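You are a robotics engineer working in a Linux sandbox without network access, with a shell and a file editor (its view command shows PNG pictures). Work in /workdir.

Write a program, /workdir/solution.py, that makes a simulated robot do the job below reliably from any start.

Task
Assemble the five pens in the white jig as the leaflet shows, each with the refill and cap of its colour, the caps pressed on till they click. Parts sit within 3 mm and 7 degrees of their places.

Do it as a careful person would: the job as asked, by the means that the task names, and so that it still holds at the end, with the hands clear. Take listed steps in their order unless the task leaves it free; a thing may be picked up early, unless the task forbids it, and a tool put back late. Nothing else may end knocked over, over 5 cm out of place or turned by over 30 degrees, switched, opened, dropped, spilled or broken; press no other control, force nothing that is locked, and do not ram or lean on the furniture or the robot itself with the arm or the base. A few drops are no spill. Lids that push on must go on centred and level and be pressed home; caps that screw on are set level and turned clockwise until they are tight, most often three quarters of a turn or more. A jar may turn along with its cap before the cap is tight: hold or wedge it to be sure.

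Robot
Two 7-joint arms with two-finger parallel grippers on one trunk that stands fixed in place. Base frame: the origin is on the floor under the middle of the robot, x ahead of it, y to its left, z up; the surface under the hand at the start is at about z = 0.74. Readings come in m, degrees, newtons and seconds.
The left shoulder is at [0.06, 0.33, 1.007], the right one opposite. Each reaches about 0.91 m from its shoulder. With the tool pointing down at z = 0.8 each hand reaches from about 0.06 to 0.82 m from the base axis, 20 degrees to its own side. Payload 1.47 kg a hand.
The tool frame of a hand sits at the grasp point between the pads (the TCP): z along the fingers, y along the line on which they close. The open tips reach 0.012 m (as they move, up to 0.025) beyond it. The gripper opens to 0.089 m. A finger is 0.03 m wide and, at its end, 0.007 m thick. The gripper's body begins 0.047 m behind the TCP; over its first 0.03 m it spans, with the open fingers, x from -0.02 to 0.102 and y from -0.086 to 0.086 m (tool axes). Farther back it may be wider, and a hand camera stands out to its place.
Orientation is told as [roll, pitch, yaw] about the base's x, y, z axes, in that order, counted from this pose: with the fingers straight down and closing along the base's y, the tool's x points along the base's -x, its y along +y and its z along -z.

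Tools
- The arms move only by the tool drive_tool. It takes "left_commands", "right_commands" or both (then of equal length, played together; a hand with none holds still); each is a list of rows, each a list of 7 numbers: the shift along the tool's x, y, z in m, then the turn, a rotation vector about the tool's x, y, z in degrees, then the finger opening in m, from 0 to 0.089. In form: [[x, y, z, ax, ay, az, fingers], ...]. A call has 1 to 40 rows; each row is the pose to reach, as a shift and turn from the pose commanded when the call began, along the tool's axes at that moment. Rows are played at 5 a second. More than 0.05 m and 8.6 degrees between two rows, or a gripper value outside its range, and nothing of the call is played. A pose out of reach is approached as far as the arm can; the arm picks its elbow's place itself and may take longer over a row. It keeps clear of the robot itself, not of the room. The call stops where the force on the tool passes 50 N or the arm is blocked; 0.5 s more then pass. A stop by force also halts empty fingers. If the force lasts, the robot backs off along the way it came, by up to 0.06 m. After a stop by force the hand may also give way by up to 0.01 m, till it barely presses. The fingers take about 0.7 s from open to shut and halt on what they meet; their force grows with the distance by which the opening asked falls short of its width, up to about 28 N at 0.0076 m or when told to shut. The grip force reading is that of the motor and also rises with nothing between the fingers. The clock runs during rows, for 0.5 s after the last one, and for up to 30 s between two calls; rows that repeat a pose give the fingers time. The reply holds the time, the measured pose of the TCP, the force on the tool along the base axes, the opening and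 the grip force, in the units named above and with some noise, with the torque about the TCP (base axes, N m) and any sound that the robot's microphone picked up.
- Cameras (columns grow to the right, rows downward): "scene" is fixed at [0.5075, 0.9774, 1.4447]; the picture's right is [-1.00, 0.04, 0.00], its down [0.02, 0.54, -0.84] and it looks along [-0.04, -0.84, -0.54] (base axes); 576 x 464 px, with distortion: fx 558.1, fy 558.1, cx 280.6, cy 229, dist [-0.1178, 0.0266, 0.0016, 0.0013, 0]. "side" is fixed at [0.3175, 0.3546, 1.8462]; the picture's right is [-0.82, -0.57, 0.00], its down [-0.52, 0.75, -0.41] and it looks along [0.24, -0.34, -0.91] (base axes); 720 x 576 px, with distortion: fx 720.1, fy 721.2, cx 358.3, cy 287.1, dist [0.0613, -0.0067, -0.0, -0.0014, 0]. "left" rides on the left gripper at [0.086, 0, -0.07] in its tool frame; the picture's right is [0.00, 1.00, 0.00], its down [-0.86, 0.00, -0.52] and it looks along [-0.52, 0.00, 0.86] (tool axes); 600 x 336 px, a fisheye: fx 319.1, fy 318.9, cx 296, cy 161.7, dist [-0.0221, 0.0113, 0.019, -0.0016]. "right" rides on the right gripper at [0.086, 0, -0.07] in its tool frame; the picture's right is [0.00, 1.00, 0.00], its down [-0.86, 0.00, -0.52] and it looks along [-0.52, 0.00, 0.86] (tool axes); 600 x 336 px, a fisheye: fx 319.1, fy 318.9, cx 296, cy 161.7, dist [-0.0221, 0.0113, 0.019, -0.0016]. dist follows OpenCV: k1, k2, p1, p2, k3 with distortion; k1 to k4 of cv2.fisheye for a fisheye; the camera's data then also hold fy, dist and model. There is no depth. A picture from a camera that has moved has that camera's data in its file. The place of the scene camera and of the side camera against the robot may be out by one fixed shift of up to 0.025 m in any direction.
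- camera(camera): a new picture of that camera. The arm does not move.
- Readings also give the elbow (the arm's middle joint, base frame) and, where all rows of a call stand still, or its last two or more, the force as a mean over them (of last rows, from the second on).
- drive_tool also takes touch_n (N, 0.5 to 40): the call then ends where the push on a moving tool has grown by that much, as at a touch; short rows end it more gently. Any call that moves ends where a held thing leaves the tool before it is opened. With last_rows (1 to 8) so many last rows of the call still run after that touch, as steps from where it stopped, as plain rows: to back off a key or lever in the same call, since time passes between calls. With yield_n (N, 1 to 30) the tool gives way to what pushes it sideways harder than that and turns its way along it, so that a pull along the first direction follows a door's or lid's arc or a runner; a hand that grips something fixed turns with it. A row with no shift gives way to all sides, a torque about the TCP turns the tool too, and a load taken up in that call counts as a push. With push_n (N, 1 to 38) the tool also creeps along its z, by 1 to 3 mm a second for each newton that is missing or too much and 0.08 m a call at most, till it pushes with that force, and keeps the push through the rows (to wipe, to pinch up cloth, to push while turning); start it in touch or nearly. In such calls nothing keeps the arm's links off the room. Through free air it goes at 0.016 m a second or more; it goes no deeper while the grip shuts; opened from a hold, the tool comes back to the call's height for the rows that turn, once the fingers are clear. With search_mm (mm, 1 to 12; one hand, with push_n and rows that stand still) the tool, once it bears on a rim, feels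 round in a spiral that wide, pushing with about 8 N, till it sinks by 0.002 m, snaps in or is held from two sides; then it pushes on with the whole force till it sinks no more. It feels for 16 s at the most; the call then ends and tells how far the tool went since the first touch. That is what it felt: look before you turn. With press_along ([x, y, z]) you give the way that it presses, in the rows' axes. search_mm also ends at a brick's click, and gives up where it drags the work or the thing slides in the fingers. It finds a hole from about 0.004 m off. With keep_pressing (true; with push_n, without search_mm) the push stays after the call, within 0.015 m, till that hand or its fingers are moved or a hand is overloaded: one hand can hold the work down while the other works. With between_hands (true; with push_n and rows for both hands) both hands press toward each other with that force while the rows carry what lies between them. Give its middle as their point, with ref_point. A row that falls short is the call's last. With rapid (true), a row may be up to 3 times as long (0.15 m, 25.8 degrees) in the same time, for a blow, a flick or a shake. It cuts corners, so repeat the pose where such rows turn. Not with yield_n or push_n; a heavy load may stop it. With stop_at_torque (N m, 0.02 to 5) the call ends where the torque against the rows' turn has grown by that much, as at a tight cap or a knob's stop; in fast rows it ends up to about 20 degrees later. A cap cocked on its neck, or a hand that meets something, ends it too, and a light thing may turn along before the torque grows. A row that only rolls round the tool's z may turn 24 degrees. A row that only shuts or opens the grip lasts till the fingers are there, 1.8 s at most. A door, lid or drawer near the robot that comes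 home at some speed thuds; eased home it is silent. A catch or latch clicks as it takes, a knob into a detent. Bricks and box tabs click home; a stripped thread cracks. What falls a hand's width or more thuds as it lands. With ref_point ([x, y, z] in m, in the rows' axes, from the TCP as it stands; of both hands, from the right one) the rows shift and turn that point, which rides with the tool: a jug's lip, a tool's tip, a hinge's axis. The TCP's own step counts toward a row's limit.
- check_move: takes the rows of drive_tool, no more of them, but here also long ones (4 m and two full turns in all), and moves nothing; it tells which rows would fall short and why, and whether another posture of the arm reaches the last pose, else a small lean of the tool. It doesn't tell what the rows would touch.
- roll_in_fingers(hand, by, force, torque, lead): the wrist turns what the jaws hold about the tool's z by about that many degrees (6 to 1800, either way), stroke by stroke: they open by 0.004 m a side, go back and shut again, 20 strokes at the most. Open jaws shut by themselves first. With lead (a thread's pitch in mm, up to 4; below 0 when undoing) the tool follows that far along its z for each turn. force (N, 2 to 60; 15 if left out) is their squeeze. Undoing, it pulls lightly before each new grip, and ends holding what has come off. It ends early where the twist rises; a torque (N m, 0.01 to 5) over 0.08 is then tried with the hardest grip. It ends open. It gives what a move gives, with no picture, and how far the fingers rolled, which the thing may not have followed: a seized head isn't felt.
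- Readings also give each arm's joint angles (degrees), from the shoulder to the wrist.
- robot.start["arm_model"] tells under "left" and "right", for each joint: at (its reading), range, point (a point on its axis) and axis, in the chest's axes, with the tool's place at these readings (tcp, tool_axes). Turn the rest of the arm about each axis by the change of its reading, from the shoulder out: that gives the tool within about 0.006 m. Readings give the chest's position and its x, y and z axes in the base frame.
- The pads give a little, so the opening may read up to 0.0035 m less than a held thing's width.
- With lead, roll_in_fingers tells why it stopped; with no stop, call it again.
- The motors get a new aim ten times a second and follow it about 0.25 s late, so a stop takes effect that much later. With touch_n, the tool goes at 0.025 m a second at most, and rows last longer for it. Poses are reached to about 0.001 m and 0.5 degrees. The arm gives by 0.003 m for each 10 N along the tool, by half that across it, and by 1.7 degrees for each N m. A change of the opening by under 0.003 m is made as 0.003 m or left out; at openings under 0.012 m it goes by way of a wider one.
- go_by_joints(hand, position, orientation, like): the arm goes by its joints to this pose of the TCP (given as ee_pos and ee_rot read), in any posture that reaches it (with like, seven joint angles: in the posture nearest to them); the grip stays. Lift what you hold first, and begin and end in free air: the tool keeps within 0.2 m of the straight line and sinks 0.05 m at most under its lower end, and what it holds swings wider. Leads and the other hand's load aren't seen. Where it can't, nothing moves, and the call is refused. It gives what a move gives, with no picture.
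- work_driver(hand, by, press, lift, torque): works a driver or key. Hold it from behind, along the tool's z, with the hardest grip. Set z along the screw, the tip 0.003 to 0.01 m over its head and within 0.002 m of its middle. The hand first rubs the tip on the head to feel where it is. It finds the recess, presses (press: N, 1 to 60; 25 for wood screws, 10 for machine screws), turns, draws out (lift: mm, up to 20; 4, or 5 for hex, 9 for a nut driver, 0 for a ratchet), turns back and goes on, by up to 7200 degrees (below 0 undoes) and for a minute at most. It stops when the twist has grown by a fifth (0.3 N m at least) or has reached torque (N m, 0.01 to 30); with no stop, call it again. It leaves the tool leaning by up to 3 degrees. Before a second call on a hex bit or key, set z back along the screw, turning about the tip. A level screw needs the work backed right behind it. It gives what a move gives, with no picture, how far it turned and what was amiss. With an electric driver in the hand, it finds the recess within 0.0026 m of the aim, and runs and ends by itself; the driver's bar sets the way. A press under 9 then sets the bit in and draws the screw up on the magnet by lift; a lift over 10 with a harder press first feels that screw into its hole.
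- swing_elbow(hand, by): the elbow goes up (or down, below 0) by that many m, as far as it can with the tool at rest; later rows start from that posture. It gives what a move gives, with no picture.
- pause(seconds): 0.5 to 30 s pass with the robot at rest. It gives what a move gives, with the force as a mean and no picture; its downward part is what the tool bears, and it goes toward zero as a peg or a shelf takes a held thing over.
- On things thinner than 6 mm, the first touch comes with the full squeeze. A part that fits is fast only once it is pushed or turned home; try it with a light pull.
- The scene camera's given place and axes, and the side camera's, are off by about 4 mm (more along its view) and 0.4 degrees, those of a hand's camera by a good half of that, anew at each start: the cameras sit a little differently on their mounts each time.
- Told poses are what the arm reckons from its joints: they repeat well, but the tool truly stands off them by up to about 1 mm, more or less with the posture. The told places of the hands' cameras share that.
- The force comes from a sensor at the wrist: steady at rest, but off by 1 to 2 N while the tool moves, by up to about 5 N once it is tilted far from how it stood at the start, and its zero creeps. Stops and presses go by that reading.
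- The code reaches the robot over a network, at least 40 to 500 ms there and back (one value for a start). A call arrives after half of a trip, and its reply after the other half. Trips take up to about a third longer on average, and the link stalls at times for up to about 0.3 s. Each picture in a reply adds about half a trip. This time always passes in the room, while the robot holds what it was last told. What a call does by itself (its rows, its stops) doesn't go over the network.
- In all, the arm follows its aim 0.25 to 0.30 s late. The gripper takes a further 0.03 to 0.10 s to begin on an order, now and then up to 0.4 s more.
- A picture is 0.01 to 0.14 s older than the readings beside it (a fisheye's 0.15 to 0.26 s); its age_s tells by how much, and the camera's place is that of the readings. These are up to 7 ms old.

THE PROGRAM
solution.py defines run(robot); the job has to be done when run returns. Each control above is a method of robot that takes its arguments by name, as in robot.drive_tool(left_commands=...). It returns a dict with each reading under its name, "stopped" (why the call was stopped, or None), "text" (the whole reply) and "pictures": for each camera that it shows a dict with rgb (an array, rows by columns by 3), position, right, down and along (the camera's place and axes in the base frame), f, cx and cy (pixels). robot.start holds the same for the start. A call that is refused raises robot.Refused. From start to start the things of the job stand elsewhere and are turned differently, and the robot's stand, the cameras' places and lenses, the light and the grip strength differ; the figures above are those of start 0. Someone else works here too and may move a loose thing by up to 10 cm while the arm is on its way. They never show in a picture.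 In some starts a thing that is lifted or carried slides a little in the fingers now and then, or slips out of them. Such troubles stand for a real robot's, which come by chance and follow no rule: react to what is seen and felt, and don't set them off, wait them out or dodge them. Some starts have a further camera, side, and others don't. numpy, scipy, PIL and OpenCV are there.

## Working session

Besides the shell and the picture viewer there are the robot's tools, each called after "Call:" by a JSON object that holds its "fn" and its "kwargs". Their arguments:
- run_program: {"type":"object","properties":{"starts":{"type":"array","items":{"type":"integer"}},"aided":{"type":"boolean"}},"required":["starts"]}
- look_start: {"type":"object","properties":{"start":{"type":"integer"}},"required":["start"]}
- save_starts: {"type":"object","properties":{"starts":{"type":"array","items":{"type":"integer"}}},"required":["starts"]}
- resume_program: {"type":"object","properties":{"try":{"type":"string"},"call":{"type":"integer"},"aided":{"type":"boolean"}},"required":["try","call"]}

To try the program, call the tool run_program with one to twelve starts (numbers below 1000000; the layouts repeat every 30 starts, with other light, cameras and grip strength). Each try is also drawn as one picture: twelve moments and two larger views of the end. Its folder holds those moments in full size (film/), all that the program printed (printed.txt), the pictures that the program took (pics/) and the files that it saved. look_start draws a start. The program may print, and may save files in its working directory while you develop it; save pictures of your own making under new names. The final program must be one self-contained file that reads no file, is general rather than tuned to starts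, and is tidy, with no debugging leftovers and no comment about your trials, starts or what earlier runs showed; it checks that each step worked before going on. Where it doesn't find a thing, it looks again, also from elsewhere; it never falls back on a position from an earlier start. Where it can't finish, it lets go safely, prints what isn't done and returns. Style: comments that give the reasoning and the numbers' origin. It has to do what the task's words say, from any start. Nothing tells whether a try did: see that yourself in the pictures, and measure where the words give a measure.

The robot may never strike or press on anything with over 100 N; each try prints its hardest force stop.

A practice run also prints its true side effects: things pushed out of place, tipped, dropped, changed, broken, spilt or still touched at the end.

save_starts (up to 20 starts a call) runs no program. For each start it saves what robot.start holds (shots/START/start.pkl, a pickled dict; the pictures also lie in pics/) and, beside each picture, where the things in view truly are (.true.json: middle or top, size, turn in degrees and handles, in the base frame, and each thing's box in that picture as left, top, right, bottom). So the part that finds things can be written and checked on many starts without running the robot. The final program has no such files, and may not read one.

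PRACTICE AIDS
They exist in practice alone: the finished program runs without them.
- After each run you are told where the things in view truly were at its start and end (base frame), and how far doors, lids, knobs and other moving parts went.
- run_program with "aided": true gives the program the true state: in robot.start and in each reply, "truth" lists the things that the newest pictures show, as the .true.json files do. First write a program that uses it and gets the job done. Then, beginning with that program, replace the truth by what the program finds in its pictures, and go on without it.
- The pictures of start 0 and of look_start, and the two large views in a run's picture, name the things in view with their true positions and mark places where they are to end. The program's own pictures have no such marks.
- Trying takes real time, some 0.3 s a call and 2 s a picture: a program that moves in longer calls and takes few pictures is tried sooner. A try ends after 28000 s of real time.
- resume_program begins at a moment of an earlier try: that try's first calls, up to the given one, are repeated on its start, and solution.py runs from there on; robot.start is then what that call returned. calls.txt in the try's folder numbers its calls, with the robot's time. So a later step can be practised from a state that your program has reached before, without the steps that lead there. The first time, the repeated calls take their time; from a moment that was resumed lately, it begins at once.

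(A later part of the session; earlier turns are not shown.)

Call:
{"fn": "run_program", "kwargs": {"starts": [88,118,120,121,122,123,124,125,126,127,128,129], "aided": true}}

```text
start 88: the program ran to its end; ended at 1450 s after 731 calls; force stops 0; side effects: none; picture: runs/035_start88/film.png
truly, at the start (base frame, m): pen barrel middle [0.681, 0.198, 0.789], turned -65.0 degrees; pen refill middle [0.631, 0.116, 0.795], turned -65.0 degrees; centre ring middle [0.601, -0.277, 0.768], turned -77.0 degrees; pen barrel middle [0.572, 0.147, 0.789], turned -65.0 degrees; pen refill middle [0.74, 0.167, 0.795], turned -65.0 degrees; centre ring middle [0.64, -0.268, 0.768], turned -77.0 degrees; pen barrel middle [0.717, 0.214, 0.789], turned -65.0 degrees; pen refill middle [0.667, 0.133, 0.795], turned -65.0 degrees; centre ring middle [0.679, -0.259, 0.768], turned -77.0 degrees; pen barrel middle [0.608, 0.164, 0.789], turned -65.0 degrees; pen refill middle [0.594, 0.099, 0.795], turned -65.0 degrees; centre ring middle [0.718, -0.25, 0.768], turned -77.0 degrees; pen barrel middle [0.644, 0.181, 0.789], turned -65.0 degrees; pen refill middle [0.704, 0.15, 0.795], turned -65.0 degrees; centre ring middle [0.757, -0.241, 0.768], turned -77.0 degrees; pen cap middle [0.692, -0.31, 0.784], turned -77.0 degrees
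truly, at the end (base frame, m): pen barrel middle [0.688, 0.011, 0.789], turned -3.0 degrees; pen refill middle [0.688, 0.011, 0.813], turned -51.0 degrees; centre ring middle [0.688, 0.011, 0.82], turned -88.0 degrees; pen barrel middle [0.688, -0.03, 0.789], turned -65.0 degrees; pen refill middle [0.689, -0.03, 0.813], turned -94.0 degrees; centre ring middle [0.688, -0.03, 0.82], turned -79.0 degrees; pen barrel middle [0.688, -0.07, 0.789], turned -99.0 degrees; pen refill middle [0.689, -0.07, 0.813], turned -129.0 degrees; centre ring middle [0.688, -0.07, 0.82], turned -138.0 degrees; pen barrel middle [0.688, -0.11, 0.789], turned -87.0 degrees; pen refill middle [0.689, -0.11, 0.813], turned -79.0 degrees; centre ring middle [0.688, -0.11, 0.82], turned -114.0 degrees; pen barrel middle [0.688, -0.15, 0.789], turned -107.0 degrees; pen refill middle [0.688, -0.15, 0.813], turned -77.0 degrees; centre ring middle [0.688, -0.15, 0.82], turned -100.0 degrees; pen cap middle [0.69, 0.01, 0.855], turned -90.0 degrees
All five pens are assembled. [v197]

start 118: the program ran to its end; ended at 1437 s after 636 calls; force stops 0; side effects: none; picture: runs/035_start118/film.png
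truly, at the start (base frame, m): pen barrel middle [0.681, 0.198, 0.789], turned -65.0 degrees; pen refill middle [0.631, 0.116, 0.795], turned -65.0 degrees; centre ring middle [0.601, -0.277, 0.768], turned -77.0 degrees; pen barrel middle [0.572, 0.147, 0.789], turned -65.0 degrees; pen refill middle [0.74, 0.167, 0.795], turned -65.0 degrees; centre ring middle [0.64, -0.268, 0.768], turned -77.0 degrees; pen barrel middle [0.717, 0.214, 0.789], turned -65.0 degrees; pen refill middle [0.667, 0.133, 0.795], turned -65.0 degrees; centre ring middle [0.679, -0.259, 0.768], turned -77.0 degrees; pen barrel middle [0.608, 0.164, 0.789], turned -65.0 degrees; pen refill middle [0.594, 0.099, 0.795], turned -65.0 degrees; centre ring middle [0.718, -0.25, 0.768], turned -77.0 degrees; pen barrel middle [0.644, 0.181, 0.789], turned -65.0 degrees; pen refill middle [0.704, 0.15, 0.795], turned -65.0 degrees; centre ring middle [0.757, -0.241, 0.768], turned -77.0 degrees; pen cap middle [0.692, -0.31, 0.784], turned -77.0 degrees
truly, at the end (base frame, m): pen barrel middle [0.688, 0.01, 0.789], turned -84.0 degrees; pen refill middle [0.689, 0.01, 0.813], turned -55.0 degrees; centre ring middle [0.689, 0.01, 0.82], turned -163.0 degrees; pen barrel middle [0.688, -0.03, 0.789], turned -69.0 degrees; pen refill middle [0.688, -0.029, 0.813], turned -78.0 degrees; centre ring middle [0.687, -0.029, 0.82], turned -69.0 degrees; pen barrel middle [0.688, -0.07, 0.789], turned -92.0 degrees; pen refill middle [0.688, -0.07, 0.813], turned -62.0 degrees; centre ring middle [0.688, -0.07, 0.82], turned -87.0 degrees; pen barrel middle [0.688, -0.11, 0.789], turned -87.0 degrees; pen refill middle [0.689, -0.11, 0.813], turned 161.0 degrees; centre ring middle [0.688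, -0.11, 0.82], turned -106.0 degrees; pen barrel middle [0.688, -0.15, 0.789], turned -105.0 degrees; pen refill middle [0.689, -0.15, 0.813], turned -99.0 degrees; centre ring middle [0.688, -0.15, 0.82], turned -98.0 degrees; pen cap middle [0.69, 0.01, 0.855], turned -93.0 degrees
All five pens are assembled. [v166]

start 120: the program ran to its end; ended at 1347 s after 683 calls; force stops 0; side effects: none; picture: runs/035_start120/film.png
truly, at the start (base frame, m): pen barrel middle [0.666, 0.277, 0.789], turned -78.0 degrees; pen refill middle [0.599, 0.208, 0.795], turned -78.0 degrees; centre ring middle [0.508, -0.201, 0.768], turned -92.0 degrees; pen barrel middle [0.549, 0.251, 0.789], turned -78.0 degrees; pen refill middle [0.717, 0.234, 0.795], turned -78.0 degrees; centre ring middle [0.548, -0.202, 0.768], turned -92.0 degrees; pen barrel middle [0.705, 0.286, 0.789], turned -78.0 degrees; pen refill middle [0.638, 0.217, 0.795], turned -78.0 degrees; centre ring middle [0.588, -0.203, 0.768], turned -92.0 degrees; pen barrel middle [0.588, 0.26, 0.789], turned -78.0 degrees; pen refill middle [0.56, 0.199, 0.795], turned -78.0 degrees; centre ring middle [0.628, -0.205, 0.768], turned -92.0 degrees; pen barrel middle [0.627, 0.269, 0.789], turned -78.0 degrees; pen refill middle [0.678, 0.226, 0.795], turned -78.0 degrees; centre ring middle [0.668, -0.206, 0.768], turned -92.0 degrees; pen cap middle [0.588, -0.255, 0.784], turned -92.0 degrees
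truly, at the end (base frame, m): pen barrel middle [0.638, 0.06, 0.789], turned -95.0 degrees; pen refill middle [0.638, 0.059, 0.813], turned -98.0 degrees; centre ring middle [0.638, 0.059, 0.82], turned -90.0 degrees; pen barrel middle [0.638, 0.02, 0.789], turned 55.0 degrees; pen refill middle [0.638, 0.02, 0.813], turned -35.0 degrees; centre ring middle [0.638, 0.019, 0.82], turned 155.0 degrees; pen barrel middle [0.638, -0.02, 0.789], turned -68.0 degrees; pen refill middle [0.638, -0.02, 0.813], turned -58.0 degrees; centre ring middle [0.638, -0.019, 0.82], turned -72.0 degrees; pen barrel middle [0.638, -0.06, 0.789], turned -92.0 degrees; pen refill middle [0.639, -0.06, 0.813], turned -92.0 degrees; centre ring middle [0.638, -0.06, 0.82], turned -105.0 degrees; pen barrel middle [0.638, -0.1, 0.789], turned -105.0 degrees; pen refill middle [0.639, -0.1, 0.813], turned -103.0 degrees; centre ring middle [0.638, -0.1, 0.82], turned -54.0 degrees; pen cap middle [0.639, 0.059, 0.855], turned -88.0 degrees
All five pens are assembled. [v180]

start 121: the program ran to its end; ended at 1556 s after 768 calls; force stops 0; side effects: none; picture: runs/035_start121/film.png
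truly, at the start (base frame, m): pen barrel middle [0.633, 0.293, 0.789], turned -88.0 degrees; pen refill middle [0.555, 0.238, 0.795], turned -88.0 degrees; centre ring middle [0.567, -0.098, 0.768], turned -90.0 degrees; pen barrel middle [0.513, 0.289, 0.789], turned -88.0 degrees; pen refill middle [0.675, 0.242, 0.795], turned -88.0 degrees; centre ring middle [0.607, -0.097, 0.768], turned -90.0 degrees; pen barrel middle [0.673, 0.295, 0.789], turned -88.0 degrees; pen refill middle [0.595, 0.239, 0.795], turned -88.0 degrees; centre ring middle [0.647, -0.097, 0.768], turned -90.0 degrees; pen barrel middle [0.553, 0.291, 0.789], turned -88.0 degrees; pen refill middle [0.515, 0.236, 0.795], turned -88.0 degrees; centre ring middle [0.687, -0.097, 0.768], turned -90.0 degrees; pen barrel middle [0.593, 0.292, 0.789], turned -88.0 degrees; pen refill middle [0.636, 0.24, 0.795], turned -88.0 degrees; centre ring middle [0.727, -0.097, 0.768], turned -90.0 degrees; pen cap middle [0.648, -0.149, 0.784], turned -90.0 degrees
truly, at the end (base frame, m): pen barrel middle [0.638, 0.16, 0.789], turned -98.0 degrees; pen refill middle [0.638, 0.16, 0.813], turned -83.0 degrees; centre ring middle [0.638, 0.16, 0.82], turned -87.0 degrees; pen barrel middle [0.639, 0.12, 0.789], turned -105.0 degrees; pen refill middle [0.639, 0.12, 0.813], turned -109.0 degrees; centre ring middle [0.639, 0.12, 0.82], turned 26.0 degrees; pen barrel middle [0.638, 0.08, 0.789], turned -114.0 degrees; pen refill middle [0.638, 0.08, 0.813], turned -65.0 degrees; centre ring middle [0.638, 0.08, 0.82], turned -25.0 degrees; pen barrel middle [0.638, 0.04, 0.789], turned -112.0 degrees; pen refill middle [0.638, 0.04, 0.813], turned -101.0 degrees; centre ring middle [0.638, 0.04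, 0.82], turned 150.0 degrees; pen barrel middle [0.638, 0.0, 0.789], turned 30.0 degrees; pen refill middle [0.638, 0.001, 0.813], turned -89.0 degrees; centre ring middle [0.638, 0.0, 0.82], turned -31.0 degrees; pen cap middle [0.639, 0.16, 0.855], turned -88.0 degrees
All five pens are assembled. [v199]

start 122: the program ran to its end; ended at 1579 s after 757 calls; force stops 0; side effects: none; picture: runs/035_start122/film.png
truly, at the start (base frame, m): pen barrel middle [0.674, 0.245, 0.789], turned -106.0 degrees; pen refill middle [0.583, 0.216, 0.795], turned -106.0 degrees; centre ring middle [0.45, -0.045, 0.768], turned -126.0 degrees; pen barrel middle [0.559, 0.278, 0.789], turned -106.0 degrees; pen refill middle [0.699, 0.183, 0.795], turned -106.0 degrees; centre ring middle [0.483, -0.068, 0.768], turned -126.0 degrees; pen barrel middle [0.713, 0.234, 0.789], turned -106.0 degrees; pen refill middle [0.622, 0.205, 0.795], turned -106.0 degrees; centre ring middle [0.515, -0.092, 0.768], turned -126.0 degrees; pen barrel middle [0.597, 0.267, 0.789], turned -106.0 degrees; pen refill middle [0.544, 0.227, 0.795], turned -106.0 degrees; centre ring middle [0.547, -0.115, 0.768], turned -126.0 degrees; pen barrel middle [0.636, 0.256, 0.789], turned -106.0 degrees; pen refill middle [0.661, 0.194, 0.795], turned -106.0 degrees; centre ring middle [0.58, -0.139, 0.768], turned -126.0 degrees; pen cap middle [0.486, -0.135, 0.784], turned -126.0 degrees
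truly, at the end (base frame, m): pen barrel middle [0.587, 0.11, 0.789], turned -81.0 degrees; pen refill middle [0.586, 0.111, 0.813], turned 101.0 degrees; centre ring middle [0.586, 0.111, 0.82], turned -74.0 degrees; pen barrel middle [0.588, 0.07, 0.789], turned -107.0 degrees; pen refill middle [0.588, 0.07, 0.813], turned -119.0 degrees; centre ring middle [0.588, 0.07, 0.82], turned 172.0 degrees; pen barrel middle [0.588, 0.03, 0.789], turned -127.0 degrees; pen refill middle [0.589, 0.03, 0.813], turned -140.0 degrees; centre ring middle [0.588, 0.03, 0.82], turned 158.0 degrees; pen barrel middle [0.588, -0.01, 0.789], turned 18.0 degrees; pen refill middle [0.589, -0.009, 0.813], turned -132.0 degrees; centre ring middle [0.588, -0.009, 0.82], turned 176.0 degrees; pen barrel middle [0.588, -0.049, 0.789], turned -119.0 degrees; pen refill middle [0.588, -0.049, 0.813], turned -131.0 degrees; centre ring middle [0.588, -0.049, 0.82], turned -33.0 degrees; pen cap middle [0.587, 0.111, 0.855], turned -89.0 degrees
All five pens are assembled. [v193]

start 123: the program ran to its end; ended at 1565 s after 672 calls; force stops 0; side effects: none; picture: runs/035_start123/film.png
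truly, at the start (base frame, m): pen barrel middle [0.563, 0.204, 0.789], turned -77.0 degrees; pen refill middle [0.498, 0.134, 0.795], turned -77.0 degrees; centre ring middle [0.412, -0.237, 0.768], turned -86.0 degrees; pen barrel middle [0.447, 0.177, 0.789], turned -77.0 degrees; pen refill middle [0.615, 0.162, 0.795], turned -77.0 degrees; centre ring middle [0.452, -0.234, 0.768], turned -86.0 degrees; pen barrel middle [0.602, 0.213, 0.789], turned -77.0 degrees; pen refill middle [0.537, 0.144, 0.795], turned -77.0 degrees; centre ring middle [0.492, -0.231, 0.768], turned -86.0 degrees; pen barrel middle [0.485, 0.186, 0.789], turned -77.0 degrees; pen refill middle [0.459, 0.125, 0.795], turned -77.0 degrees; centre ring middle [0.532, -0.228, 0.768], turned -86.0 degrees; pen barrel middle [0.524, 0.195, 0.789], turned -77.0 degrees; pen refill middle [0.576, 0.153, 0.795], turned -77.0 degrees; centre ring middle [0.571, -0.224, 0.768], turned -86.0 degrees; pen cap middle [0.497, -0.282, 0.784], turned -86.0 degrees
truly, at the end (base frame, m): pen barrel middle [0.588, 0.06, 0.789], turned -88.0 degrees; pen refill middle [0.589, 0.06, 0.813], turned -101.0 degrees; centre ring middle [0.589, 0.06, 0.82], turned -88.0 degrees; pen barrel middle [0.588, 0.02, 0.789], turned -52.0 degrees; pen refill middle [0.588, 0.02, 0.813], turned -59.0 degrees; centre ring middle [0.588, 0.02, 0.82], turned -66.0 degrees; pen barrel middle [0.588, -0.02, 0.789], turned -94.0 degrees; pen refill middle [0.589, -0.02, 0.813], turned -95.0 degrees; centre ring middle [0.588, -0.02, 0.82], turned -52.0 degrees; pen barrel middle [0.588, -0.06, 0.789], turned 71.0 degrees; pen refill middle [0.589, -0.06, 0.813], turned -91.0 degrees; centre ring middle [0.588,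 -0.06, 0.82], turned -106.0 degrees; pen barrel middle [0.588, -0.1, 0.789], turned -98.0 degrees; pen refill middle [0.589, -0.1, 0.813], turned 12.0 degrees; centre ring middle [0.588, -0.1, 0.82], turned -76.0 degrees; pen cap middle [0.59, 0.06, 0.855], turned -90.0 degrees
All five pens are assembled. [v178]

start 124: the program ran to its end; ended at 1422 s after 693 calls; force stops 0; side effects: none; picture: runs/035_start124/film.png
truly, at the start (base frame, m): pen barrel middle [0.655, 0.18, 0.789], turned -91.0 degrees; pen refill middle [0.574, 0.128, 0.795], turned -91.0 degrees; centre ring middle [0.526, -0.301, 0.768], turned -77.0 degrees; pen barrel middle [0.535, 0.181, 0.789], turned -91.0 degrees; pen refill middle [0.694, 0.126, 0.795], turned -91.0 degrees; centre ring middle [0.565, -0.292, 0.768], turned -77.0 degrees; pen barrel middle [0.695, 0.179, 0.789], turned -91.0 degrees; pen refill middle [0.614, 0.127, 0.795], turned -91.0 degrees; centre ring middle [0.604, -0.283, 0.768], turned -77.0 degrees; pen barrel middle [0.575, 0.181, 0.789], turned -91.0 degrees; pen refill middle [0.534, 0.128, 0.795], turned -91.0 degrees; centre ring middle [0.643, -0.274, 0.768], turned -77.0 degrees; pen barrel middle [0.615, 0.18, 0.789], turned -91.0 degrees; pen refill middle [0.655, 0.127, 0.795], turned -91.0 degrees; centre ring middle [0.682, -0.265, 0.768], turned -77.0 degrees; pen cap middle [0.617, -0.333, 0.784], turned -77.0 degrees
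truly, at the end (base frame, m): pen barrel middle [0.638, 0.01, 0.789], turned -76.0 degrees; pen refill middle [0.638, 0.01, 0.813], turned -51.0 degrees; centre ring middle [0.638, 0.01, 0.82], turned -70.0 degrees; pen barrel middle [0.639, -0.03, 0.789], turned -104.0 degrees; pen refill middle [0.639, -0.03, 0.813], turned -99.0 degrees; centre ring middle [0.639, -0.029, 0.82], turned -112.0 degrees; pen barrel middle [0.638, -0.07, 0.789], turned -115.0 degrees; pen refill middle [0.638, -0.07, 0.813], turned -101.0 degrees; centre ring middle [0.638, -0.07, 0.82], turned -108.0 degrees; pen barrel middle [0.638, -0.11, 0.789], turned -179.0 degrees; pen refill middle [0.639, -0.11, 0.813], turned -100.0 degrees; centre ring middle [0.639, -0.11, 0.82], turned -9.0 degrees; pen barrel middle [0.638, -0.15, 0.789], turned -114.0 degrees; pen refill middle [0.638, -0.15, 0.813], turned -59.0 degrees; centre ring middle [0.637, -0.15, 0.82], turned -77.0 degrees; pen cap middle [0.639, 0.01, 0.855], turned -90.0 degrees
All five pens are assembled. [v188]

start 125: the program ran to its end; ended at 1512 s after 742 calls; force stops 0; side effects: none; picture: runs/035_start125/film.png
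truly, at the start (base frame, m): pen barrel middle [0.641, 0.195, 0.789], turned -102.0 degrees; pen refill middle [0.552, 0.159, 0.795], turned -102.0 degrees; centre ring middle [0.507, -0.192, 0.768], turned -91.0 degrees; pen barrel middle [0.523, 0.219, 0.789], turned -102.0 degrees; pen refill middle [0.67, 0.135, 0.795], turned -102.0 degrees; centre ring middle [0.547, -0.192, 0.768], turned -91.0 degrees; pen barrel middle [0.68, 0.187, 0.789], turned -102.0 degrees; pen refill middle [0.591, 0.151, 0.795], turned -102.0 degrees; centre ring middle [0.587, -0.193, 0.768], turned -91.0 degrees; pen barrel middle [0.562, 0.211, 0.789], turned -102.0 degrees; pen refill middle [0.513, 0.167, 0.795], turned -102.0 degrees; centre ring middle [0.627, -0.194, 0.768], turned -91.0 degrees; pen barrel middle [0.602, 0.203, 0.789], turned -102.0 degrees; pen refill middle [0.631, 0.143, 0.795], turned -102.0 degrees; centre ring middle [0.667, -0.195, 0.768], turned -91.0 degrees; pen cap middle [0.588, -0.245, 0.784], turned -91.0 degrees
truly, at the end (base frame, m): pen barrel middle [0.538, 0.06, 0.789], turned -86.0 degrees; pen refill middle [0.538, 0.059, 0.813], turned 5.0 degrees; centre ring middle [0.537, 0.06, 0.82], turned -74.0 degrees; pen barrel middle [0.538, 0.02, 0.789], turned -123.0 degrees; pen refill middle [0.537, 0.02, 0.813], turned -118.0 degrees; centre ring middle [0.538, 0.019, 0.82], turned -106.0 degrees; pen barrel middle [0.538, -0.02, 0.789], turned -136.0 degrees; pen refill middle [0.538, -0.02, 0.813], turned -136.0 degrees; centre ring middle [0.538, -0.02, 0.82], turned 64.0 degrees; pen barrel middle [0.538, -0.06, 0.789], turned -116.0 degrees; pen refill middle [0.538, -0.06, 0.813], turned -125.0 degrees; centre ring middle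 [0.538, -0.06, 0.82], turned -104.0 degrees; pen barrel middle [0.538, -0.1, 0.789], turned -63.0 degrees; pen refill middle [0.538, -0.1, 0.813], turned -135.0 degrees; centre ring middle [0.538, -0.1, 0.82], turned -76.0 degrees; pen cap middle [0.539, 0.06, 0.856], turned -89.0 degrees
All five pens are assembled. [v197]

start 126: the program ran to its end; ended at 1665 s after 759 calls; force stops 0; side effects: none; picture: runs/035_start126/film.png
truly, at the start (base frame, m): pen barrel middle [0.604, 0.205, 0.789], turned -96.0 degrees; pen refill middle [0.519, 0.161, 0.795], turned -96.0 degrees; centre ring middle [0.464, -0.257, 0.768], turned -70.0 degrees; pen barrel middle [0.485, 0.218, 0.789], turned -96.0 degrees; pen refill middle [0.639, 0.148, 0.795], turned -96.0 degrees; centre ring middle [0.502, -0.243, 0.768], turned -70.0 degrees; pen barrel middle [0.644, 0.2, 0.789], turned -96.0 degrees; pen refill middle [0.559, 0.157, 0.795], turned -96.0 degrees; centre ring middle [0.54, -0.23, 0.768], turned -70.0 degrees; pen barrel middle [0.525, 0.214, 0.789], turned -96.0 degrees; pen refill middle [0.479, 0.166, 0.795], turned -96.0 degrees; centre ring middle [0.577, -0.216, 0.768], turned -70.0 degrees; pen barrel middle [0.565, 0.209, 0.789], turned -96.0 degrees; pen refill middle [0.599, 0.152, 0.795], turned -96.0 degrees; centre ring middle [0.615, -0.203, 0.768], turned -70.0 degrees; pen cap middle [0.559, -0.278, 0.784], turned -70.0 degrees
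truly, at the end (base frame, m): pen barrel middle [0.198, -0.102, 0.053], turned 49.0 degrees; pen refill middle [0.519, 0.16, 0.795], turned -96.0 degrees; centre ring middle [0.465, -0.256, 0.768], turned -70.0 degrees; pen barrel middle [0.538, 0.02, 0.789], turned -127.0 degrees; pen refill middle [0.538, 0.02, 0.813], turned -113.0 degrees; centre ring middle [0.538, 0.02, 0.82], turned -91.0 degrees; pen barrel middle [0.538, -0.02, 0.789], turned -163.0 degrees; pen refill middle [0.538, -0.02, 0.813], turned -163.0 degrees; centre ring middle [0.538, -0.019, 0.82], turned -153.0 degrees; pen barrel middle [0.538, -0.06, 0.789], turned -111.0 degrees; pen refill middle [0.538, -0.06, 0.813], turned -169.0 degrees; centre ring middle [0.538, -0.06, 0.82], turned 63.0 degrees; pen barrel middle [0.538, -0.1, 0.789], turned -114.0 degrees; pen refill middle [0.538, -0.101, 0.813], turned -118.0 degrees; centre ring middle [0.538, -0.1, 0.82], turned -66.0 degrees; pen cap middle [0.559, -0.278, 0.784], turned -70.0 degrees
Searched everywhere for the barrel of pen 1. [v74]
Searched everywhere for the barrel of pen 1. [v195]
Not done: the barrel of pen 1 is not in its place. [v217]

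start 127: the program ran to its end; ended at 2007 s after 915 calls; force stops 0; side effects: none; picture: runs/035_start127/film.png
truly, at the start (base frame, m): pen barrel middle [0.602, 0.085, 0.789], turned -81.0 degrees; pen refill middle [0.531, 0.02, 0.795], turned -81.0 degrees; centre ring middle [0.548, -0.273, 0.768], turned -103.0 degrees; pen barrel middle [0.483, 0.066, 0.789], turned -81.0 degrees; pen refill middle [0.65, 0.039, 0.795], turned -81.0 degrees; centre ring middle [0.587, -0.282, 0.768], turned -103.0 degrees; pen barrel middle [0.641, 0.092, 0.789], turned -81.0 degrees; pen refill middle [0.571, 0.027, 0.795], turned -81.0 degrees; centre ring middle [0.626, -0.291, 0.768], turned -103.0 degrees; pen barrel middle [0.523, 0.073, 0.789], turned -81.0 degrees; pen refill middle [0.492, 0.014, 0.795], turned -81.0 degrees; centre ring middle [0.665, -0.3, 0.768], turned -103.0 degrees; pen barrel middle [0.562, 0.079, 0.789], turned -81.0 degrees; pen refill middle [0.611, 0.033, 0.795], turned -81.0 degrees; centre ring middle [0.704, -0.309, 0.768], turned -103.0 degrees; pen cap middle [0.616, -0.342, 0.784], turned -103.0 degrees
truly, at the end (base frame, m): pen barrel middle [0.638, -0.04, 0.789], turned -4.0 degrees; pen refill middle [0.638, -0.04, 0.813], turned 18.0 degrees; centre ring middle [0.638, -0.04, 0.82], turned 0.0 degrees; pen barrel middle [0.638, -0.08, 0.789], turned -90.0 degrees; pen refill middle [0.639, -0.08, 0.813], turned 133.0 degrees; centre ring middle [0.638, -0.08, 0.82], turned -99.0 degrees; pen barrel middle [0.638, -0.12, 0.789], turned 154.0 degrees; pen refill middle [0.638, -0.12, 0.813], turned -116.0 degrees; centre ring middle [0.638, -0.12, 0.82], turned -144.0 degrees; pen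 barrel middle [0.638, -0.16, 0.789], turned -81.0 degrees; pen refill middle [0.638, -0.16, 0.813], turned -83.0 degrees; centre ring middle [0.639, -0.16, 0.82], turned -90.0 degrees; pen barrel middle [0.638, -0.2, 0.789], turned -114.0 degrees; pen refill middle [0.639, -0.2, 0.813], turned -109.0 degrees; centre ring middle [0.638, -0.2, 0.82], turned -16.0 degrees; pen cap middle [0.64, -0.04, 0.855], turned -90.0 degrees
All five pens are assembled. [v248]

start 128: the program ran to its end; ended at 7722 s after 3166 calls; force stops 0; side effects: none; picture: runs/035_start128/film.png
truly, at the start (base frame, m): pen barrel middle [0.564, 0.152, 0.789], turned -103.0 degrees; pen refill middle [0.474, 0.118, 0.795], turned -103.0 degrees; centre ring middle [0.474, -0.245, 0.768], turned -121.0 degrees; pen barrel middle [0.447, 0.179, 0.789], turned -103.0 degrees; pen refill middle [0.591, 0.092, 0.795], turned -103.0 degrees; centre ring middle [0.509, -0.265, 0.768], turned -121.0 degrees; pen barrel middle [0.603, 0.143, 0.789], turned -103.0 degrees; pen refill middle [0.513, 0.109, 0.795], turned -103.0 degrees; centre ring middle [0.543, -0.286, 0.768], turned -121.0 degrees; pen barrel middle [0.486, 0.17, 0.789], turned -103.0 degrees; pen refill middle [0.435, 0.127, 0.795], turned -103.0 degrees; centre ring middle [0.577, -0.307, 0.768], turned -121.0 degrees; pen barrel middle [0.525, 0.161, 0.789], turned -103.0 degrees; pen refill middle [0.553, 0.1, 0.795], turned -103.0 degrees; centre ring middle [0.611, -0.327, 0.768], turned -121.0 degrees; pen cap middle [0.517, -0.331, 0.784], turned -121.0 degrees
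truly, at the end (base frame, m): pen barrel middle [0.538, 0.01, 0.789], turned -166.0 degrees; pen refill middle [0.538, 0.01, 0.813], turned -113.0 degrees; centre ring middle [0.538, 0.009, 0.82], turned -14.0 degrees; pen barrel middle [0.538, -0.03, 0.789], turned -25.0 degrees; pen refill middle [0.546, 0.065, 0.743], turned 67.0 degrees; centre ring middle [0.509, -0.265, 0.768], turned -121.0 degrees; pen barrel middle [0.538, -0.07, 0.789], turned -124.0 degrees; pen refill middle [0.538, -0.07, 0.813], turned -104.0 degrees; centre ring middle [0.538, -0.07, 0.82], turned -89.0 degrees; pen barrel middle [0.538, -0.11, 0.789], turned -125.0 degrees; pen refill middle [0.539, -0.109, 0.813], turned -112.0 degrees; centre ring middle [0.538, -0.109, 0.82], turned -95.0 degrees; pen barrel middle [0.538, -0.15, 0.789], turned -115.0 degrees; pen refill middle [0.538, -0.15, 0.813], turned -103.0 degrees; centre ring middle [0.538, -0.149, 0.82], turned -57.0 degrees; pen cap middle [0.54, 0.01, 0.855], turned -90.0 degrees
Not done: the refill of pen 2 is not in its place. [v1038]

start 129: the program ran to its end; ended at 2268 s after 962 calls; force stops 0; side effects: none; picture: runs/035_start129/film.png
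truly, at the start (base frame, m): pen barrel middle [0.574, 0.276, 0.789], turned -90.0 degrees; pen refill middle [0.495, 0.223, 0.795], turned -90.0 degrees; centre ring middle [0.506, -0.209, 0.768], turned -93.0 degrees; pen barrel middle [0.454, 0.276, 0.789], turned -90.0 degrees; pen refill middle [0.615, 0.223, 0.795], turned -90.0 degrees; centre ring middle [0.546, -0.211, 0.768], turned -93.0 degrees; pen barrel middle [0.614, 0.276, 0.789], turned -90.0 degrees; pen refill middle [0.535, 0.223, 0.795], turned -90.0 degrees; centre ring middle [0.586, -0.213, 0.768], turned -93.0 degrees; pen barrel middle [0.494, 0.276, 0.789], turned -90.0 degrees; pen refill middle [0.455, 0.222, 0.795], turned -90.0 degrees; centre ring middle [0.626, -0.215, 0.768], turned -93.0 degrees; pen barrel middle [0.534, 0.276, 0.789], turned -90.0 degrees; pen refill middle [0.576, 0.223, 0.795], turned -90.0 degrees; centre ring middle [0.666, -0.217, 0.768], turned -93.0 degrees; pen cap middle [0.584, -0.265, 0.784], turned -93.0 degrees
truly, at the end (base frame, m): pen barrel middle [0.538, 0.11, 0.789], turned 169.0 degrees; pen refill middle [0.538, 0.11, 0.813], turned -178.0 degrees; centre ring middle [0.538, 0.11, 0.82], turned -102.0 degrees; pen barrel middle [0.538, 0.07, 0.789], turned -115.0 degrees; pen refill middle [0.539, 0.07, 0.813], turned -104.0 degrees; centre ring middle [0.538, 0.07, 0.82], turned 171.0 degrees; pen barrel middle [0.538, 0.03, 0.789], turned -123.0 degrees; pen refill middle [0.539, 0.03, 0.813], turned -117.0 degrees; centre ring middle [0.538, 0.03, 0.82], turned -104.0 degrees; pen barrel middle [0.538, -0.01, 0.789], turned -90.0 degrees; pen refill middle [0.539, -0.01, 0.813], turned -63.0 degrees; centre ring middle [0.538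, -0.01, 0.82], turned -71.0 degrees; pen barrel middle [0.538, -0.05, 0.789], turned -129.0 degrees; pen refill middle [0.538, -0.05, 0.813], turned -118.0 degrees; centre ring middle [0.538, -0.05, 0.82], turned -81.0 degrees; pen cap middle [0.54, 0.11, 0.855], turned -89.0 degrees
All five pens are assembled. [v256]
```

```bash
cd /workdir; grep -n "TROUBLE\|FORCED\|seek\|plan the barrel\|put_down\|shove\|pushing\|rolling" runs/035_start126/log.txt | cut -c1-220 | sed -n 1,16p; echo; grep -n "TROUBLE\|FORCED\|seek\|plan the refill of pen 2\|put_down\|shove\|pushing\|rolling" runs/035_start128/log.txt | cut -c1-240 | sed -n 1,45p
```

```text
54:  75.5 plan the barrel of pen 2 -> (0.06507, left, Hold(foot [ 0.   0.  72.8] lean -0.0 side 0.0 st 63), 0.01, -35, -50)  (0.0s)
66:  86.9 TROUBLE the barrel of pen 2 has slipped out of the fingers
92: 141.7 seek the barrel of pen 2 -> True the barrel of pen 2[stored mid [0.4839 0.2204 0.7896] ax [-0.05  0.04  1.  ]]true-est [ 0.1 -0.4 -0.6] tilt 4 yaw -112.0 (28.7s)
93: 141.7 plan the barrel of pen 2 -> (1.811, left, Hold(foot [ 0.   0.  72.8] lean -0.0 side 0.0 st 63), 0.01, -30, -50)  (0.0s)
118: 177.2 plan the barrel of pen 4 -> (0.1039, left, Hold(foot [ 0.   0.  72.8] lean -0.0 side 0.0 st 63), 0.01, -35, -55)  (0.0s)
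143: 205.4 plan the barrel of pen 5 -> (0.07285, left, Hold(foot [ 0.   0.  72.8] lean -0.0 side 0.0 st 63), 0.01, -35, -60)  (0.0s)
168: 234.4 plan the barrel of pen 1 -> (0.1295, left, Hold(foot [ 0.   0.  72.8] lean -0.0 side 0.0 st 63), 0.01, -35, -45)  (0.0s)
182: 253.4 FORCED DROP the barrel of pen 1 10 17
184: 254.7 TROUBLE the barrel of pen 1 has slipped out of the fingers
279: 470.8 seek the barrel of pen 1 -> False the barrel of pen 1[lost mid [0.5382 0.0609 0.9303] ax [ 0. -0.  1.]] (76.4s)
282: 470.8 plan the barrel of pen 3 -> (0.108, left, Hold(foot [ 0.   0.  72.8] lean -0.0 side 0.0 st 63), 0.01, -35, -55)  (0.0s)
324: 533.2 FORCED DROP the refill of pen 4 1 16
326: 534.5 TROUBLE the refill of pen 4 has slipped out of the fingers
356: 592.7 seek the refill of pen 4 -> True the refill of pen 4[loose mid [0.4141 0.0925 0.7439] ax [-0.78 -0.63 -0.01]]true-est [-0.1 -0.5 -0.9] tilt 90 yaw -51.0 (8.2s)
369: 625.6 TROUBLE the refill of pen 4 has slipped out of the fingers
394: 673.2 seek the refill of pen 4 -> True the refill of pen 4[loose mid [0.446  0.1099 0.7439] ax [-0.9  -0.43 -0.  ]]true-est [ 0.  -0.9 -0.9] tilt 90 yaw 115.0 (9.9s)

67:  86.2 TROUBLE the barrel of pen 2 has slipped out of the fingers
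95: 141.5 seek the barrel of pen 2 -> True the barrel of pen 2[loose mid [ 0.4259 -0.0038  0.747 ] ax [0.87 0.49 0.  ]]true-est [ 0.1 -0.2  0. ] tilt 90 yaw 119.0 (15.3s)
107: 164.8 TROUBLE the barrel of pen 2 has slipped out of the fingers
133: 212.5 seek the barrel of pen 2 -> True the barrel of pen 2[loose mid [ 0.3801 -0.0261  0.747 ] ax [ 0.88  0.48 -0.  ]]true-est [-0.1  0.1 -0. ] tilt 90 yaw 119.0 (14.3s)
150: 257.3 put_down -> None  (0.3s)
173: 304.2 seek the barrel of pen 2 -> True the barrel of pen 2[loose mid [ 0.3379 -0.0651  0.747 ] ax [-1.   -0.02 -0.  ]]true-est [ 0.1  0.1 -0. ] tilt 90 yaw -89.0 (9.7s)
266: 442.2 FORCED DROP the barrel of pen 1 9 16
268: 443.4 TROUBLE the barrel of pen 1 has slipped out of the fingers
297: 499.4 seek the barrel of pen 1 -> True the barrel of pen 1[loose mid [ 0.4255 -0.0178  0.747 ] ax [ 0.9  -0.44  0.  ]]true-est [-0.5 -0.2  0. ] tilt 90 yaw 64.0 (12.7s)
310: 530.1 TROUBLE the barrel of pen 1 has slipped out of the fingers
334: 573.0 seek the barrel of pen 1 -> True the barrel of pen 1[loose mid [0.4028 0.0038 0.747 ] ax [ 0.94 -0.35 -0.  ]]true-est [ 0.2  0.2 -0. ] tilt 90 yaw -111.0 (9.2s)
350: 615.7 put_down -> None  (0.3s)
373: 662.9 seek the barrel of pen 1 -> True the barrel of pen 1[loose mid [ 0.3391 -0.0672  0.747 ] ax [-1.   -0.01 -0.  ]]true-est [-0.1  0.2 -0. ] tilt 90 yaw 90.0 (9.7s)
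535: 849.5 plan the refill of pen 2 -> (0.04302, left, Hold(foot [ 0.   0.  96.8] lean -0.0 side 0.0 st 85), 0.01, -40, -55)  (0.0s)
549: 866.4 FORCED DROP the refill of pen 2 0 16
551: 867.4 TROUBLE the refill of pen 2 has slipped out of the fingers
583: 928.8 seek the refill of pen 2 -> True the refill of pen 2[loose mid [0.55   0.0659 0.7427] ax [-0.95  0.32  0.  ]]true-est [-1.   0.1  0.3] tilt 90 yaw 71.0 (14.6s)
584: 928.8 plan the refill of pen 2 -> (inf, None, None, None, None, None)  (0.8s)
585: 928.8 pushing the refill of pen 2 -> (left, Pose([0.6074 0.0441 0.7648] p-0 y-270), Pose([0.5954 0.044  0.7648] p0 y-270), False)  (3.3s)
591: 958.2 shove the refill of pen 2 -> None  (0.0s)
615:1004.8 seek the refill of pen 2 -> True the refill of pen 2[loose mid [0.5428 0.067  0.7427] ax [-0.93  0.36  0.  ]]true-est [ 0.2 -0.   0.3] tilt 90 yaw 69.0 (10.5s)
616:1004.8 plan the refill of pen 2 -> (inf, None, None, None, None, None)  (0.7s)
617:1004.8 rolling the refill of pen 2 -> (left, Pose([0.5185 0.0647 0.7704] p-0 y-111), Pose([0.5464 0.0538 0.7704] p0 y-111), True)  (1.3s)
624:1032.2 shove the refill of pen 2 -> None  (0.0s)
775:1369.4 seek the refill of pen 2 -> True the refill of pen 2[loose mid [0.5455 0.0661 0.7428] ax [-0.93  0.36 -0.  ]]true-est [-0.5 -0.1  0.2] tilt 90 yaw 69.0 (75.3s)
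776:1369.4 plan the refill of pen 2 -> (inf, None, None, None, None, None)  (0.7s)
777:1369.4 pushing the refill of pen 2 -> None  (5.9s)
778:1369.4 rolling the refill of pen 2 -> (right, Pose([0.5548 0.056  0.7703] p-0 y-111), Pose([0.6339 0.0251 0.7703] p0 y-111), True)  (0.4s)
783:1401.5 TROUBLE the fingers met something near the refill of pen 2
811:1454.0 seek the refill of pen 2 -> True the refill of pen 2[loose mid [0.5456 0.0658 0.7428] ax [-0.93  0.36 -0.  ]]true-est [-0.6  0.2  0.2] tilt 90 yaw 69.0 (10.3s)
812:1454.0 plan the refill of pen 2 -> (inf, None, None, None, None, None)  (0.7s)
813:1454.0 rolling the refill of pen 2 -> None  (1.2s)
814:1454.0 pushing the refill of pen 2 -> None  (3.3s)
815:1454.0 TROUBLE no hand can get at the refill of pen 2
994:1853.5 seek the refill of pen 2 -> True the refill of pen 2[loose mid [0.5454 0.066  0.7428] ax [-0.93  0.36 -0.  ]]true-est [-0.4  0.   0.2] tilt 90 yaw 69.0 (95.5s)
995:1853.5 plan the refill of pen 2 -> (inf, None, None, None, None, None)  (0.7s)
996:1853.5 pushing the refill of pen 2 -> None  (3.5s)
997:1853.5 rolling the refill of pen 2 -> (right, Pose([0.5547 0.0559 0.7703] p-0 y-111), Pose([0.6338 0.0249 0.7703] p0 y-111), True)  (0.4s)
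1002:1886.9 TROUBLE the fingers met something near the refill of pen 2
1031:1940.2 seek the refill of pen 2 -> True the refill of pen 2[loose mid [0.5448 0.0657 0.7448] ax [-0.94  0.35  0.03]]true-est [ 0.2  0.3 -1.8] tilt 90 yaw 69.0 (19.5s)
1032:1940.2 plan the refill of pen 2 -> (inf, None, None, None, None, None)  (0.7s)
1033:1940.2 rolling the refill of pen 2 -> (left, Pose([0.5543 0.0558 0.772 ] p-0 y-111), Pose([0.6759 0.01   0.772 ] p0 y-111), True)  (0.4s)
1038:1967.1 TROUBLE the fingers met something near the refill of pen 2
1064:2014.6 seek the refill of pen 2 -> True the refill of pen 2[loose mid [0.5354 0.0697 0.7427] ax [ 0.93 -0.36  0.  ]]true-est [ 9.6 -3.7  0.3] tilt 90 yaw 69.0 (11.8s)
1065:2014.6 plan the refill of pen 2 -> (inf, None, None, None, None, None)  (0.7s)
```

```bash
cd /workdir && sed -n 168,200p runs/035_start126/log.txt | cut -c1-200; cat raw.py; sed -n 776,784p runs/035_start128/log.txt | cut -c1-220; sed -n 617,626p runs/035_start128/log.txt | cut -c1-220;  sed -n 600,615p runs/035_start128/log.txt | grep look
```

```text
 234.4 plan the barrel of pen 1 -> (0.1295, left, Hold(foot [ 0.   0.  72.8] lean -0.0 side 0.0 st 63), 0.01, -35, -45)  (0.0s)
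 236.7      . dr 6 {} [0.5375, -0.0986, 0.9344] [0.0, -0.5, -60.0] F [-0.7, -0.2, 0.1] op 0.0241 J [ 34  36  12  72  -7  72 166]  
 239.8      . dr 12 {} [0.6041, 0.2046, 0.8706] [-0.2, -0.2, -34.9] F [-0.4, -0.2, -0.1] op 0.0241 J [ 11  22   2 104   0  54 158]  
 239.8    look 41 left [0.6037 0.2045 0.8706] [-0.2, -0.2, -34.9]
 239.8 follow -> True [ 0.5622  0.1837 -6.268 ] (0.3s)
 239.8    locate the barrel of pen 1 0.85 dfoot [0.1 0.  0. ] dtop [ 0.1  0.1 -0. ] tilt 0.0 true-est [-0.9 -0.2  0. ] tilt 0 yaw -97.0
 241.9      . dr 3 {} [0.6057, 0.206, 0.8723] [-0.2, 0.3, -34.9] F [-0.5, -0.1, -0.2] op 0.0241 J [ 11  23   2 103  -1  55 158]  
 245.2    drive dr 13 {'touch_n': 4} [0.6052, 0.2054, 0.8187] [0.3, -0.2, -34.9] F [-0.4, -0.1, 0.0] op 0.0241 J [ 12  27   1 106  -1  46 159]  
 245.2    look 42 left [0.6048 0.2053 0.8187] [0.3, -0.2, -34.9]
 245.2    locate the barrel of pen 1 0.74 dfoot [-0.1 -0.2  0. ] dtop [ 0.1 -0.4 -0. ] tilt 0.1 true-est [-0.9  0.1  0. ] tilt 0 yaw -97.0
 246.7      . dr 1 {} [0.6052, 0.2053, 0.8189] [0.3, -0.2, -35.2] F [-0.4, -0.1, 0.2] op 0.0141 J [ 12  27   1 106  -1  46 158]  
 246.7 grasp the barrel of pen 1 -> None Hold(foot [ 0.2 -0.  72.9] lean 0.3 side 0.0 st 63) (0.6s)
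 249.3      . dr 10 {} [0.6054, 0.2057, 0.9416] [-0.3, -0.1, -35.2] F [-0.6, 0.0, -0.1] op 0.0141 J [ 12  18   1  98   0  64 158]  
 253.4    drive dr 17 {} [0.5386, 0.0611, 0.8873] [0.1, -0.4, -45.2] F [-0.3, -0.2, 0.2] op 0.0318 J [ 22  19   8 106  -3  55 166]  thud
 253.4 FORCED DROP the barrel of pen 1 10 17
 254.7    drive dr 1 {} [0.5385, 0.0611, 0.8873] [0.1, -0.4, -45.2] F [-0.2, 0.0, 0.4] op 0.0 J [ 22  19   8 106  -3  55 166]  thud
 254.7 TROUBLE the barrel of pen 1 has slipped out of the fingers
 254.7 
 254.7 PRINT Trying again: the barrel of pen 1 has slipped out of the fingers.
 256.4      . dr 5 {} [0.5384, 0.0608, 0.9353] [0.1, -0.4, -45.2] F [-0.5, -0.1, -0.3] op 0.0 J [ 22  16   8 102  -2  62 166]  
 258.1      . dr 5 {} [0.5383, 0.0607, 0.9801] [0.0, -0.1, -48.9] F [-0.4, -0.1, -0.1] op 0.0888 J [ 22  15   8  96  -2  69 162]  
 258.1    look 43 left [0.5379 0.0606 0.9801] [0.0, -0.1, -48.9]
 262.3      . dr 16 {} [0.5384, 0.061, 0.9798] [0.1, 0.0, -139.6] F [-0.5, -0.3, 0.0] op 0.0888 J [14 15 17 96 -5 69 73]  
 262.3    look 44 left [0.538  0.0609 0.9798] [0.1, 0.0, -139.6]
 266.2      . dr 15 {} [0.539, 0.0614, 0.9798] [-0.3, -0.1, 130.5] F [-0.2, 0.0, 0.2] op 0.0888 J [  4  17  30  96  -9  70 -14]  
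 266.2    look 45 left [0.5386 0.0613 0.9798] [-0.3, -0.1, 130.5]
 270.2      . dr 15 {} [0.538, 0.0611, 0.9802] [0.1, 0.3, 40.8] F [-0.2, -0.3, 0.4] op 0.0888 J [  -6   19   40   96  -12   70 -101]  
 270.2    look 46 left [0.5376 0.061  0.9802] [0.1, 0.3, 40.8]
 270.2 follow -> True [ 0.5623  0.1846 -6.343 ] (3.5s)
 270.2 strays 43 [] (10.8s)
 286.7      . dr 6 {} [0.5582, -0.019, 0.9791] [0.2, 0.1, 35.2] F [-0.2, 0.0, 0.3] op 0.0888 J [  7  33  39  77 -21  78 -98]  
 286.7    look 47 left [ 0.5578 -0.0191  0.9791] [0.2, 0.1, 35.2]
 290.6      . dr 15 {} [0.5581, -0.0189, 0.9805] [0.0, 0.0, 124.6] F [-0.1, -0.4, -0.2] op 0.0888 J [ 18  29  24  78 -12  76 -14]  
# raw.py run:start scale box n n n
from dv import *
run,st=sys.argv[1].split(':'); sc=float(sys.argv[2]); box=tuple(map(int,sys.argv[3].split(','))) if ',' in sys.argv[3] else (0,0,600,336)
ims=[]
for a in sys.argv[4:]:
    s,n=a.split(':') if ':' in a else (st,a)
    v=rv(int(run),int(n),s); im=(255*(v.rgb[box[1]:box[3],box[0]:box[2],::-1]/255.)**0.75).astype(np.uint8)
    im=cv2.resize(im,None,fx=sc,fy=sc,interpolation=cv2.INTER_CUBIC); cv2.putText(im,a,(5,20),0,0.7,(0,255,255),2); ims.append(im)
sheet(ims)
1369.4 plan the refill of pen 2 -> (inf, None, None, None, None, None)  (0.7s)
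1369.4 pushing the refill of pen 2 -> None  (5.9s)
1369.4 rolling the refill of pen 2 -> (right, Pose([0.5548 0.056  0.7703] p-0 y-111), Pose([0.6339 0.0251 0.7703] p0 y-111), True)  (0.4s)
1388.4      . sw 0 {} [0.378, -0.2703, 0.9806] [0.1, 0.1, -9.2] F [-0.7, 0.6, -0.5] op 0.089 J [  33  -31  -19  142  -10   68 -150]  
1392.3      . dr 16 {} [0.5558, 0.056, 0.9343] [0.1, -0.2, -111.4] F [-0.3, 0.8, -0.7] op 0.0 J [ 42  33  -6  77   3  70 -32]  
1398.9    drive dr 20 {'touch_n': 4} [0.555, 0.0556, 0.7959] [0.1, 0.3, -111.4] F [-0.6, 0.8, -1.0] op 0.0 J [ 43  41  -6  87   5  52 -34]  
1401.5    drive dr 17 {'touch_n': 3} [0.5546, 0.056, 0.7803] [0.1, 0.2, -111.4] F [0.1, 1.0, -0.1] op 0.0 J [ 42  43  -6  87   5  50 -34] stopped in row 10 (right hand): the force on the tool changed by as mu 
1401.5 TROUBLE the fingers met something near the refill of pen 2
1401.5 
1004.8 rolling the refill of pen 2 -> (left, Pose([0.5185 0.0647 0.7704] p-0 y-111), Pose([0.5464 0.0538 0.7704] p0 y-111), True)  (1.3s)
1012.7      . dr 9 {} [0.5422, 0.0676, 0.9355] [-0.3, 0.2, 41.3] F [-0.6, 0.1, 0.6] op 0.089 J [  -6   20   39  101  -14   63 -100]  
1018.2      . dr 24 {} [0.5236, 0.0654, 0.9346] [-0.2, -0.1, -155.5] F [-0.5, 0.2, 0.7] op 0.0 J [ 14  14  18 105  -5  62  58]  
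1020.4      . dr 8 {} [0.518, 0.0643, 0.9353] [0.2, 0.0, -111.5] F [-0.4, 0.2, 0.5] op 0.0 J [ 18  13  13 106  -4  61 101]  
1027.0    drive dr 20 {'touch_n': 4} [0.5184, 0.0653, 0.7951] [0.2, 0.0, -111.6] F [-0.5, 0.3, 0.7] op 0.0 J [ 18  25  13 114  -9  41 104]  
1030.7    drive dr 17 {'touch_n': 3} [0.5185, 0.0644, 0.7698] [-0.3, 0.1, -111.1] F [-0.7, 0.1, 1.2] op 0.0 J [ 18  29  12 114  -9  38 106] stopped in row 16 (left hand): the force on the tool changed by as muc 
1032.2    drive dr 8 {'push_n': 3, 'touch_n': 20} [0.5279, 0.061, 0.7711] [-0.8, -0.1, -111.3] F [-1.3, 0.6, 3.3] op 0.0 J [ 18  30  12 111  -9  40 105] stopped in row 5 (left hand): the force on the tool changed by as m
1032.2 shove the refill of pen 2 -> None  (0.0s)
1035.2      . dr 12 {} [0.5283, 0.0601, 0.9341] [-0.3, -0.1, -111.3] F [-0.5, -0.1, 0.6] op 0.0 J [ 18  16  14 103  -4  62 101]  
1038.3      . dr 12 {} [0.5275, 0.0608, 0.9803] [0.3, -0.1, -49.9] F [-0.6, 0.0, 0.6] op 0.089 J [ 23  13   7  99  -2  68 162]  
 975.5    look 122 left [0.5953 0.0442 0.9798] [0.1, 0.2, -48.1]
 984.6    look 123 left [0.5432 0.0665 0.8276] [0.3, -0.2, -48.7]
 991.3    look 124 left [0.542  0.0678 0.8284] [0.0, -0.2, -138.3]
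 998.1    look 125 left [0.5424 0.067  0.8275] [-0.1, 0.0, 131.3]
1004.8    look 126 left [0.5428 0.0672 0.8271] [0.3, -0.1, 41.4]
```

```bash
cd /workdir && python3 raw.py 35:128 1.5 - 123 124 125 126
```

```text
(no output)
```

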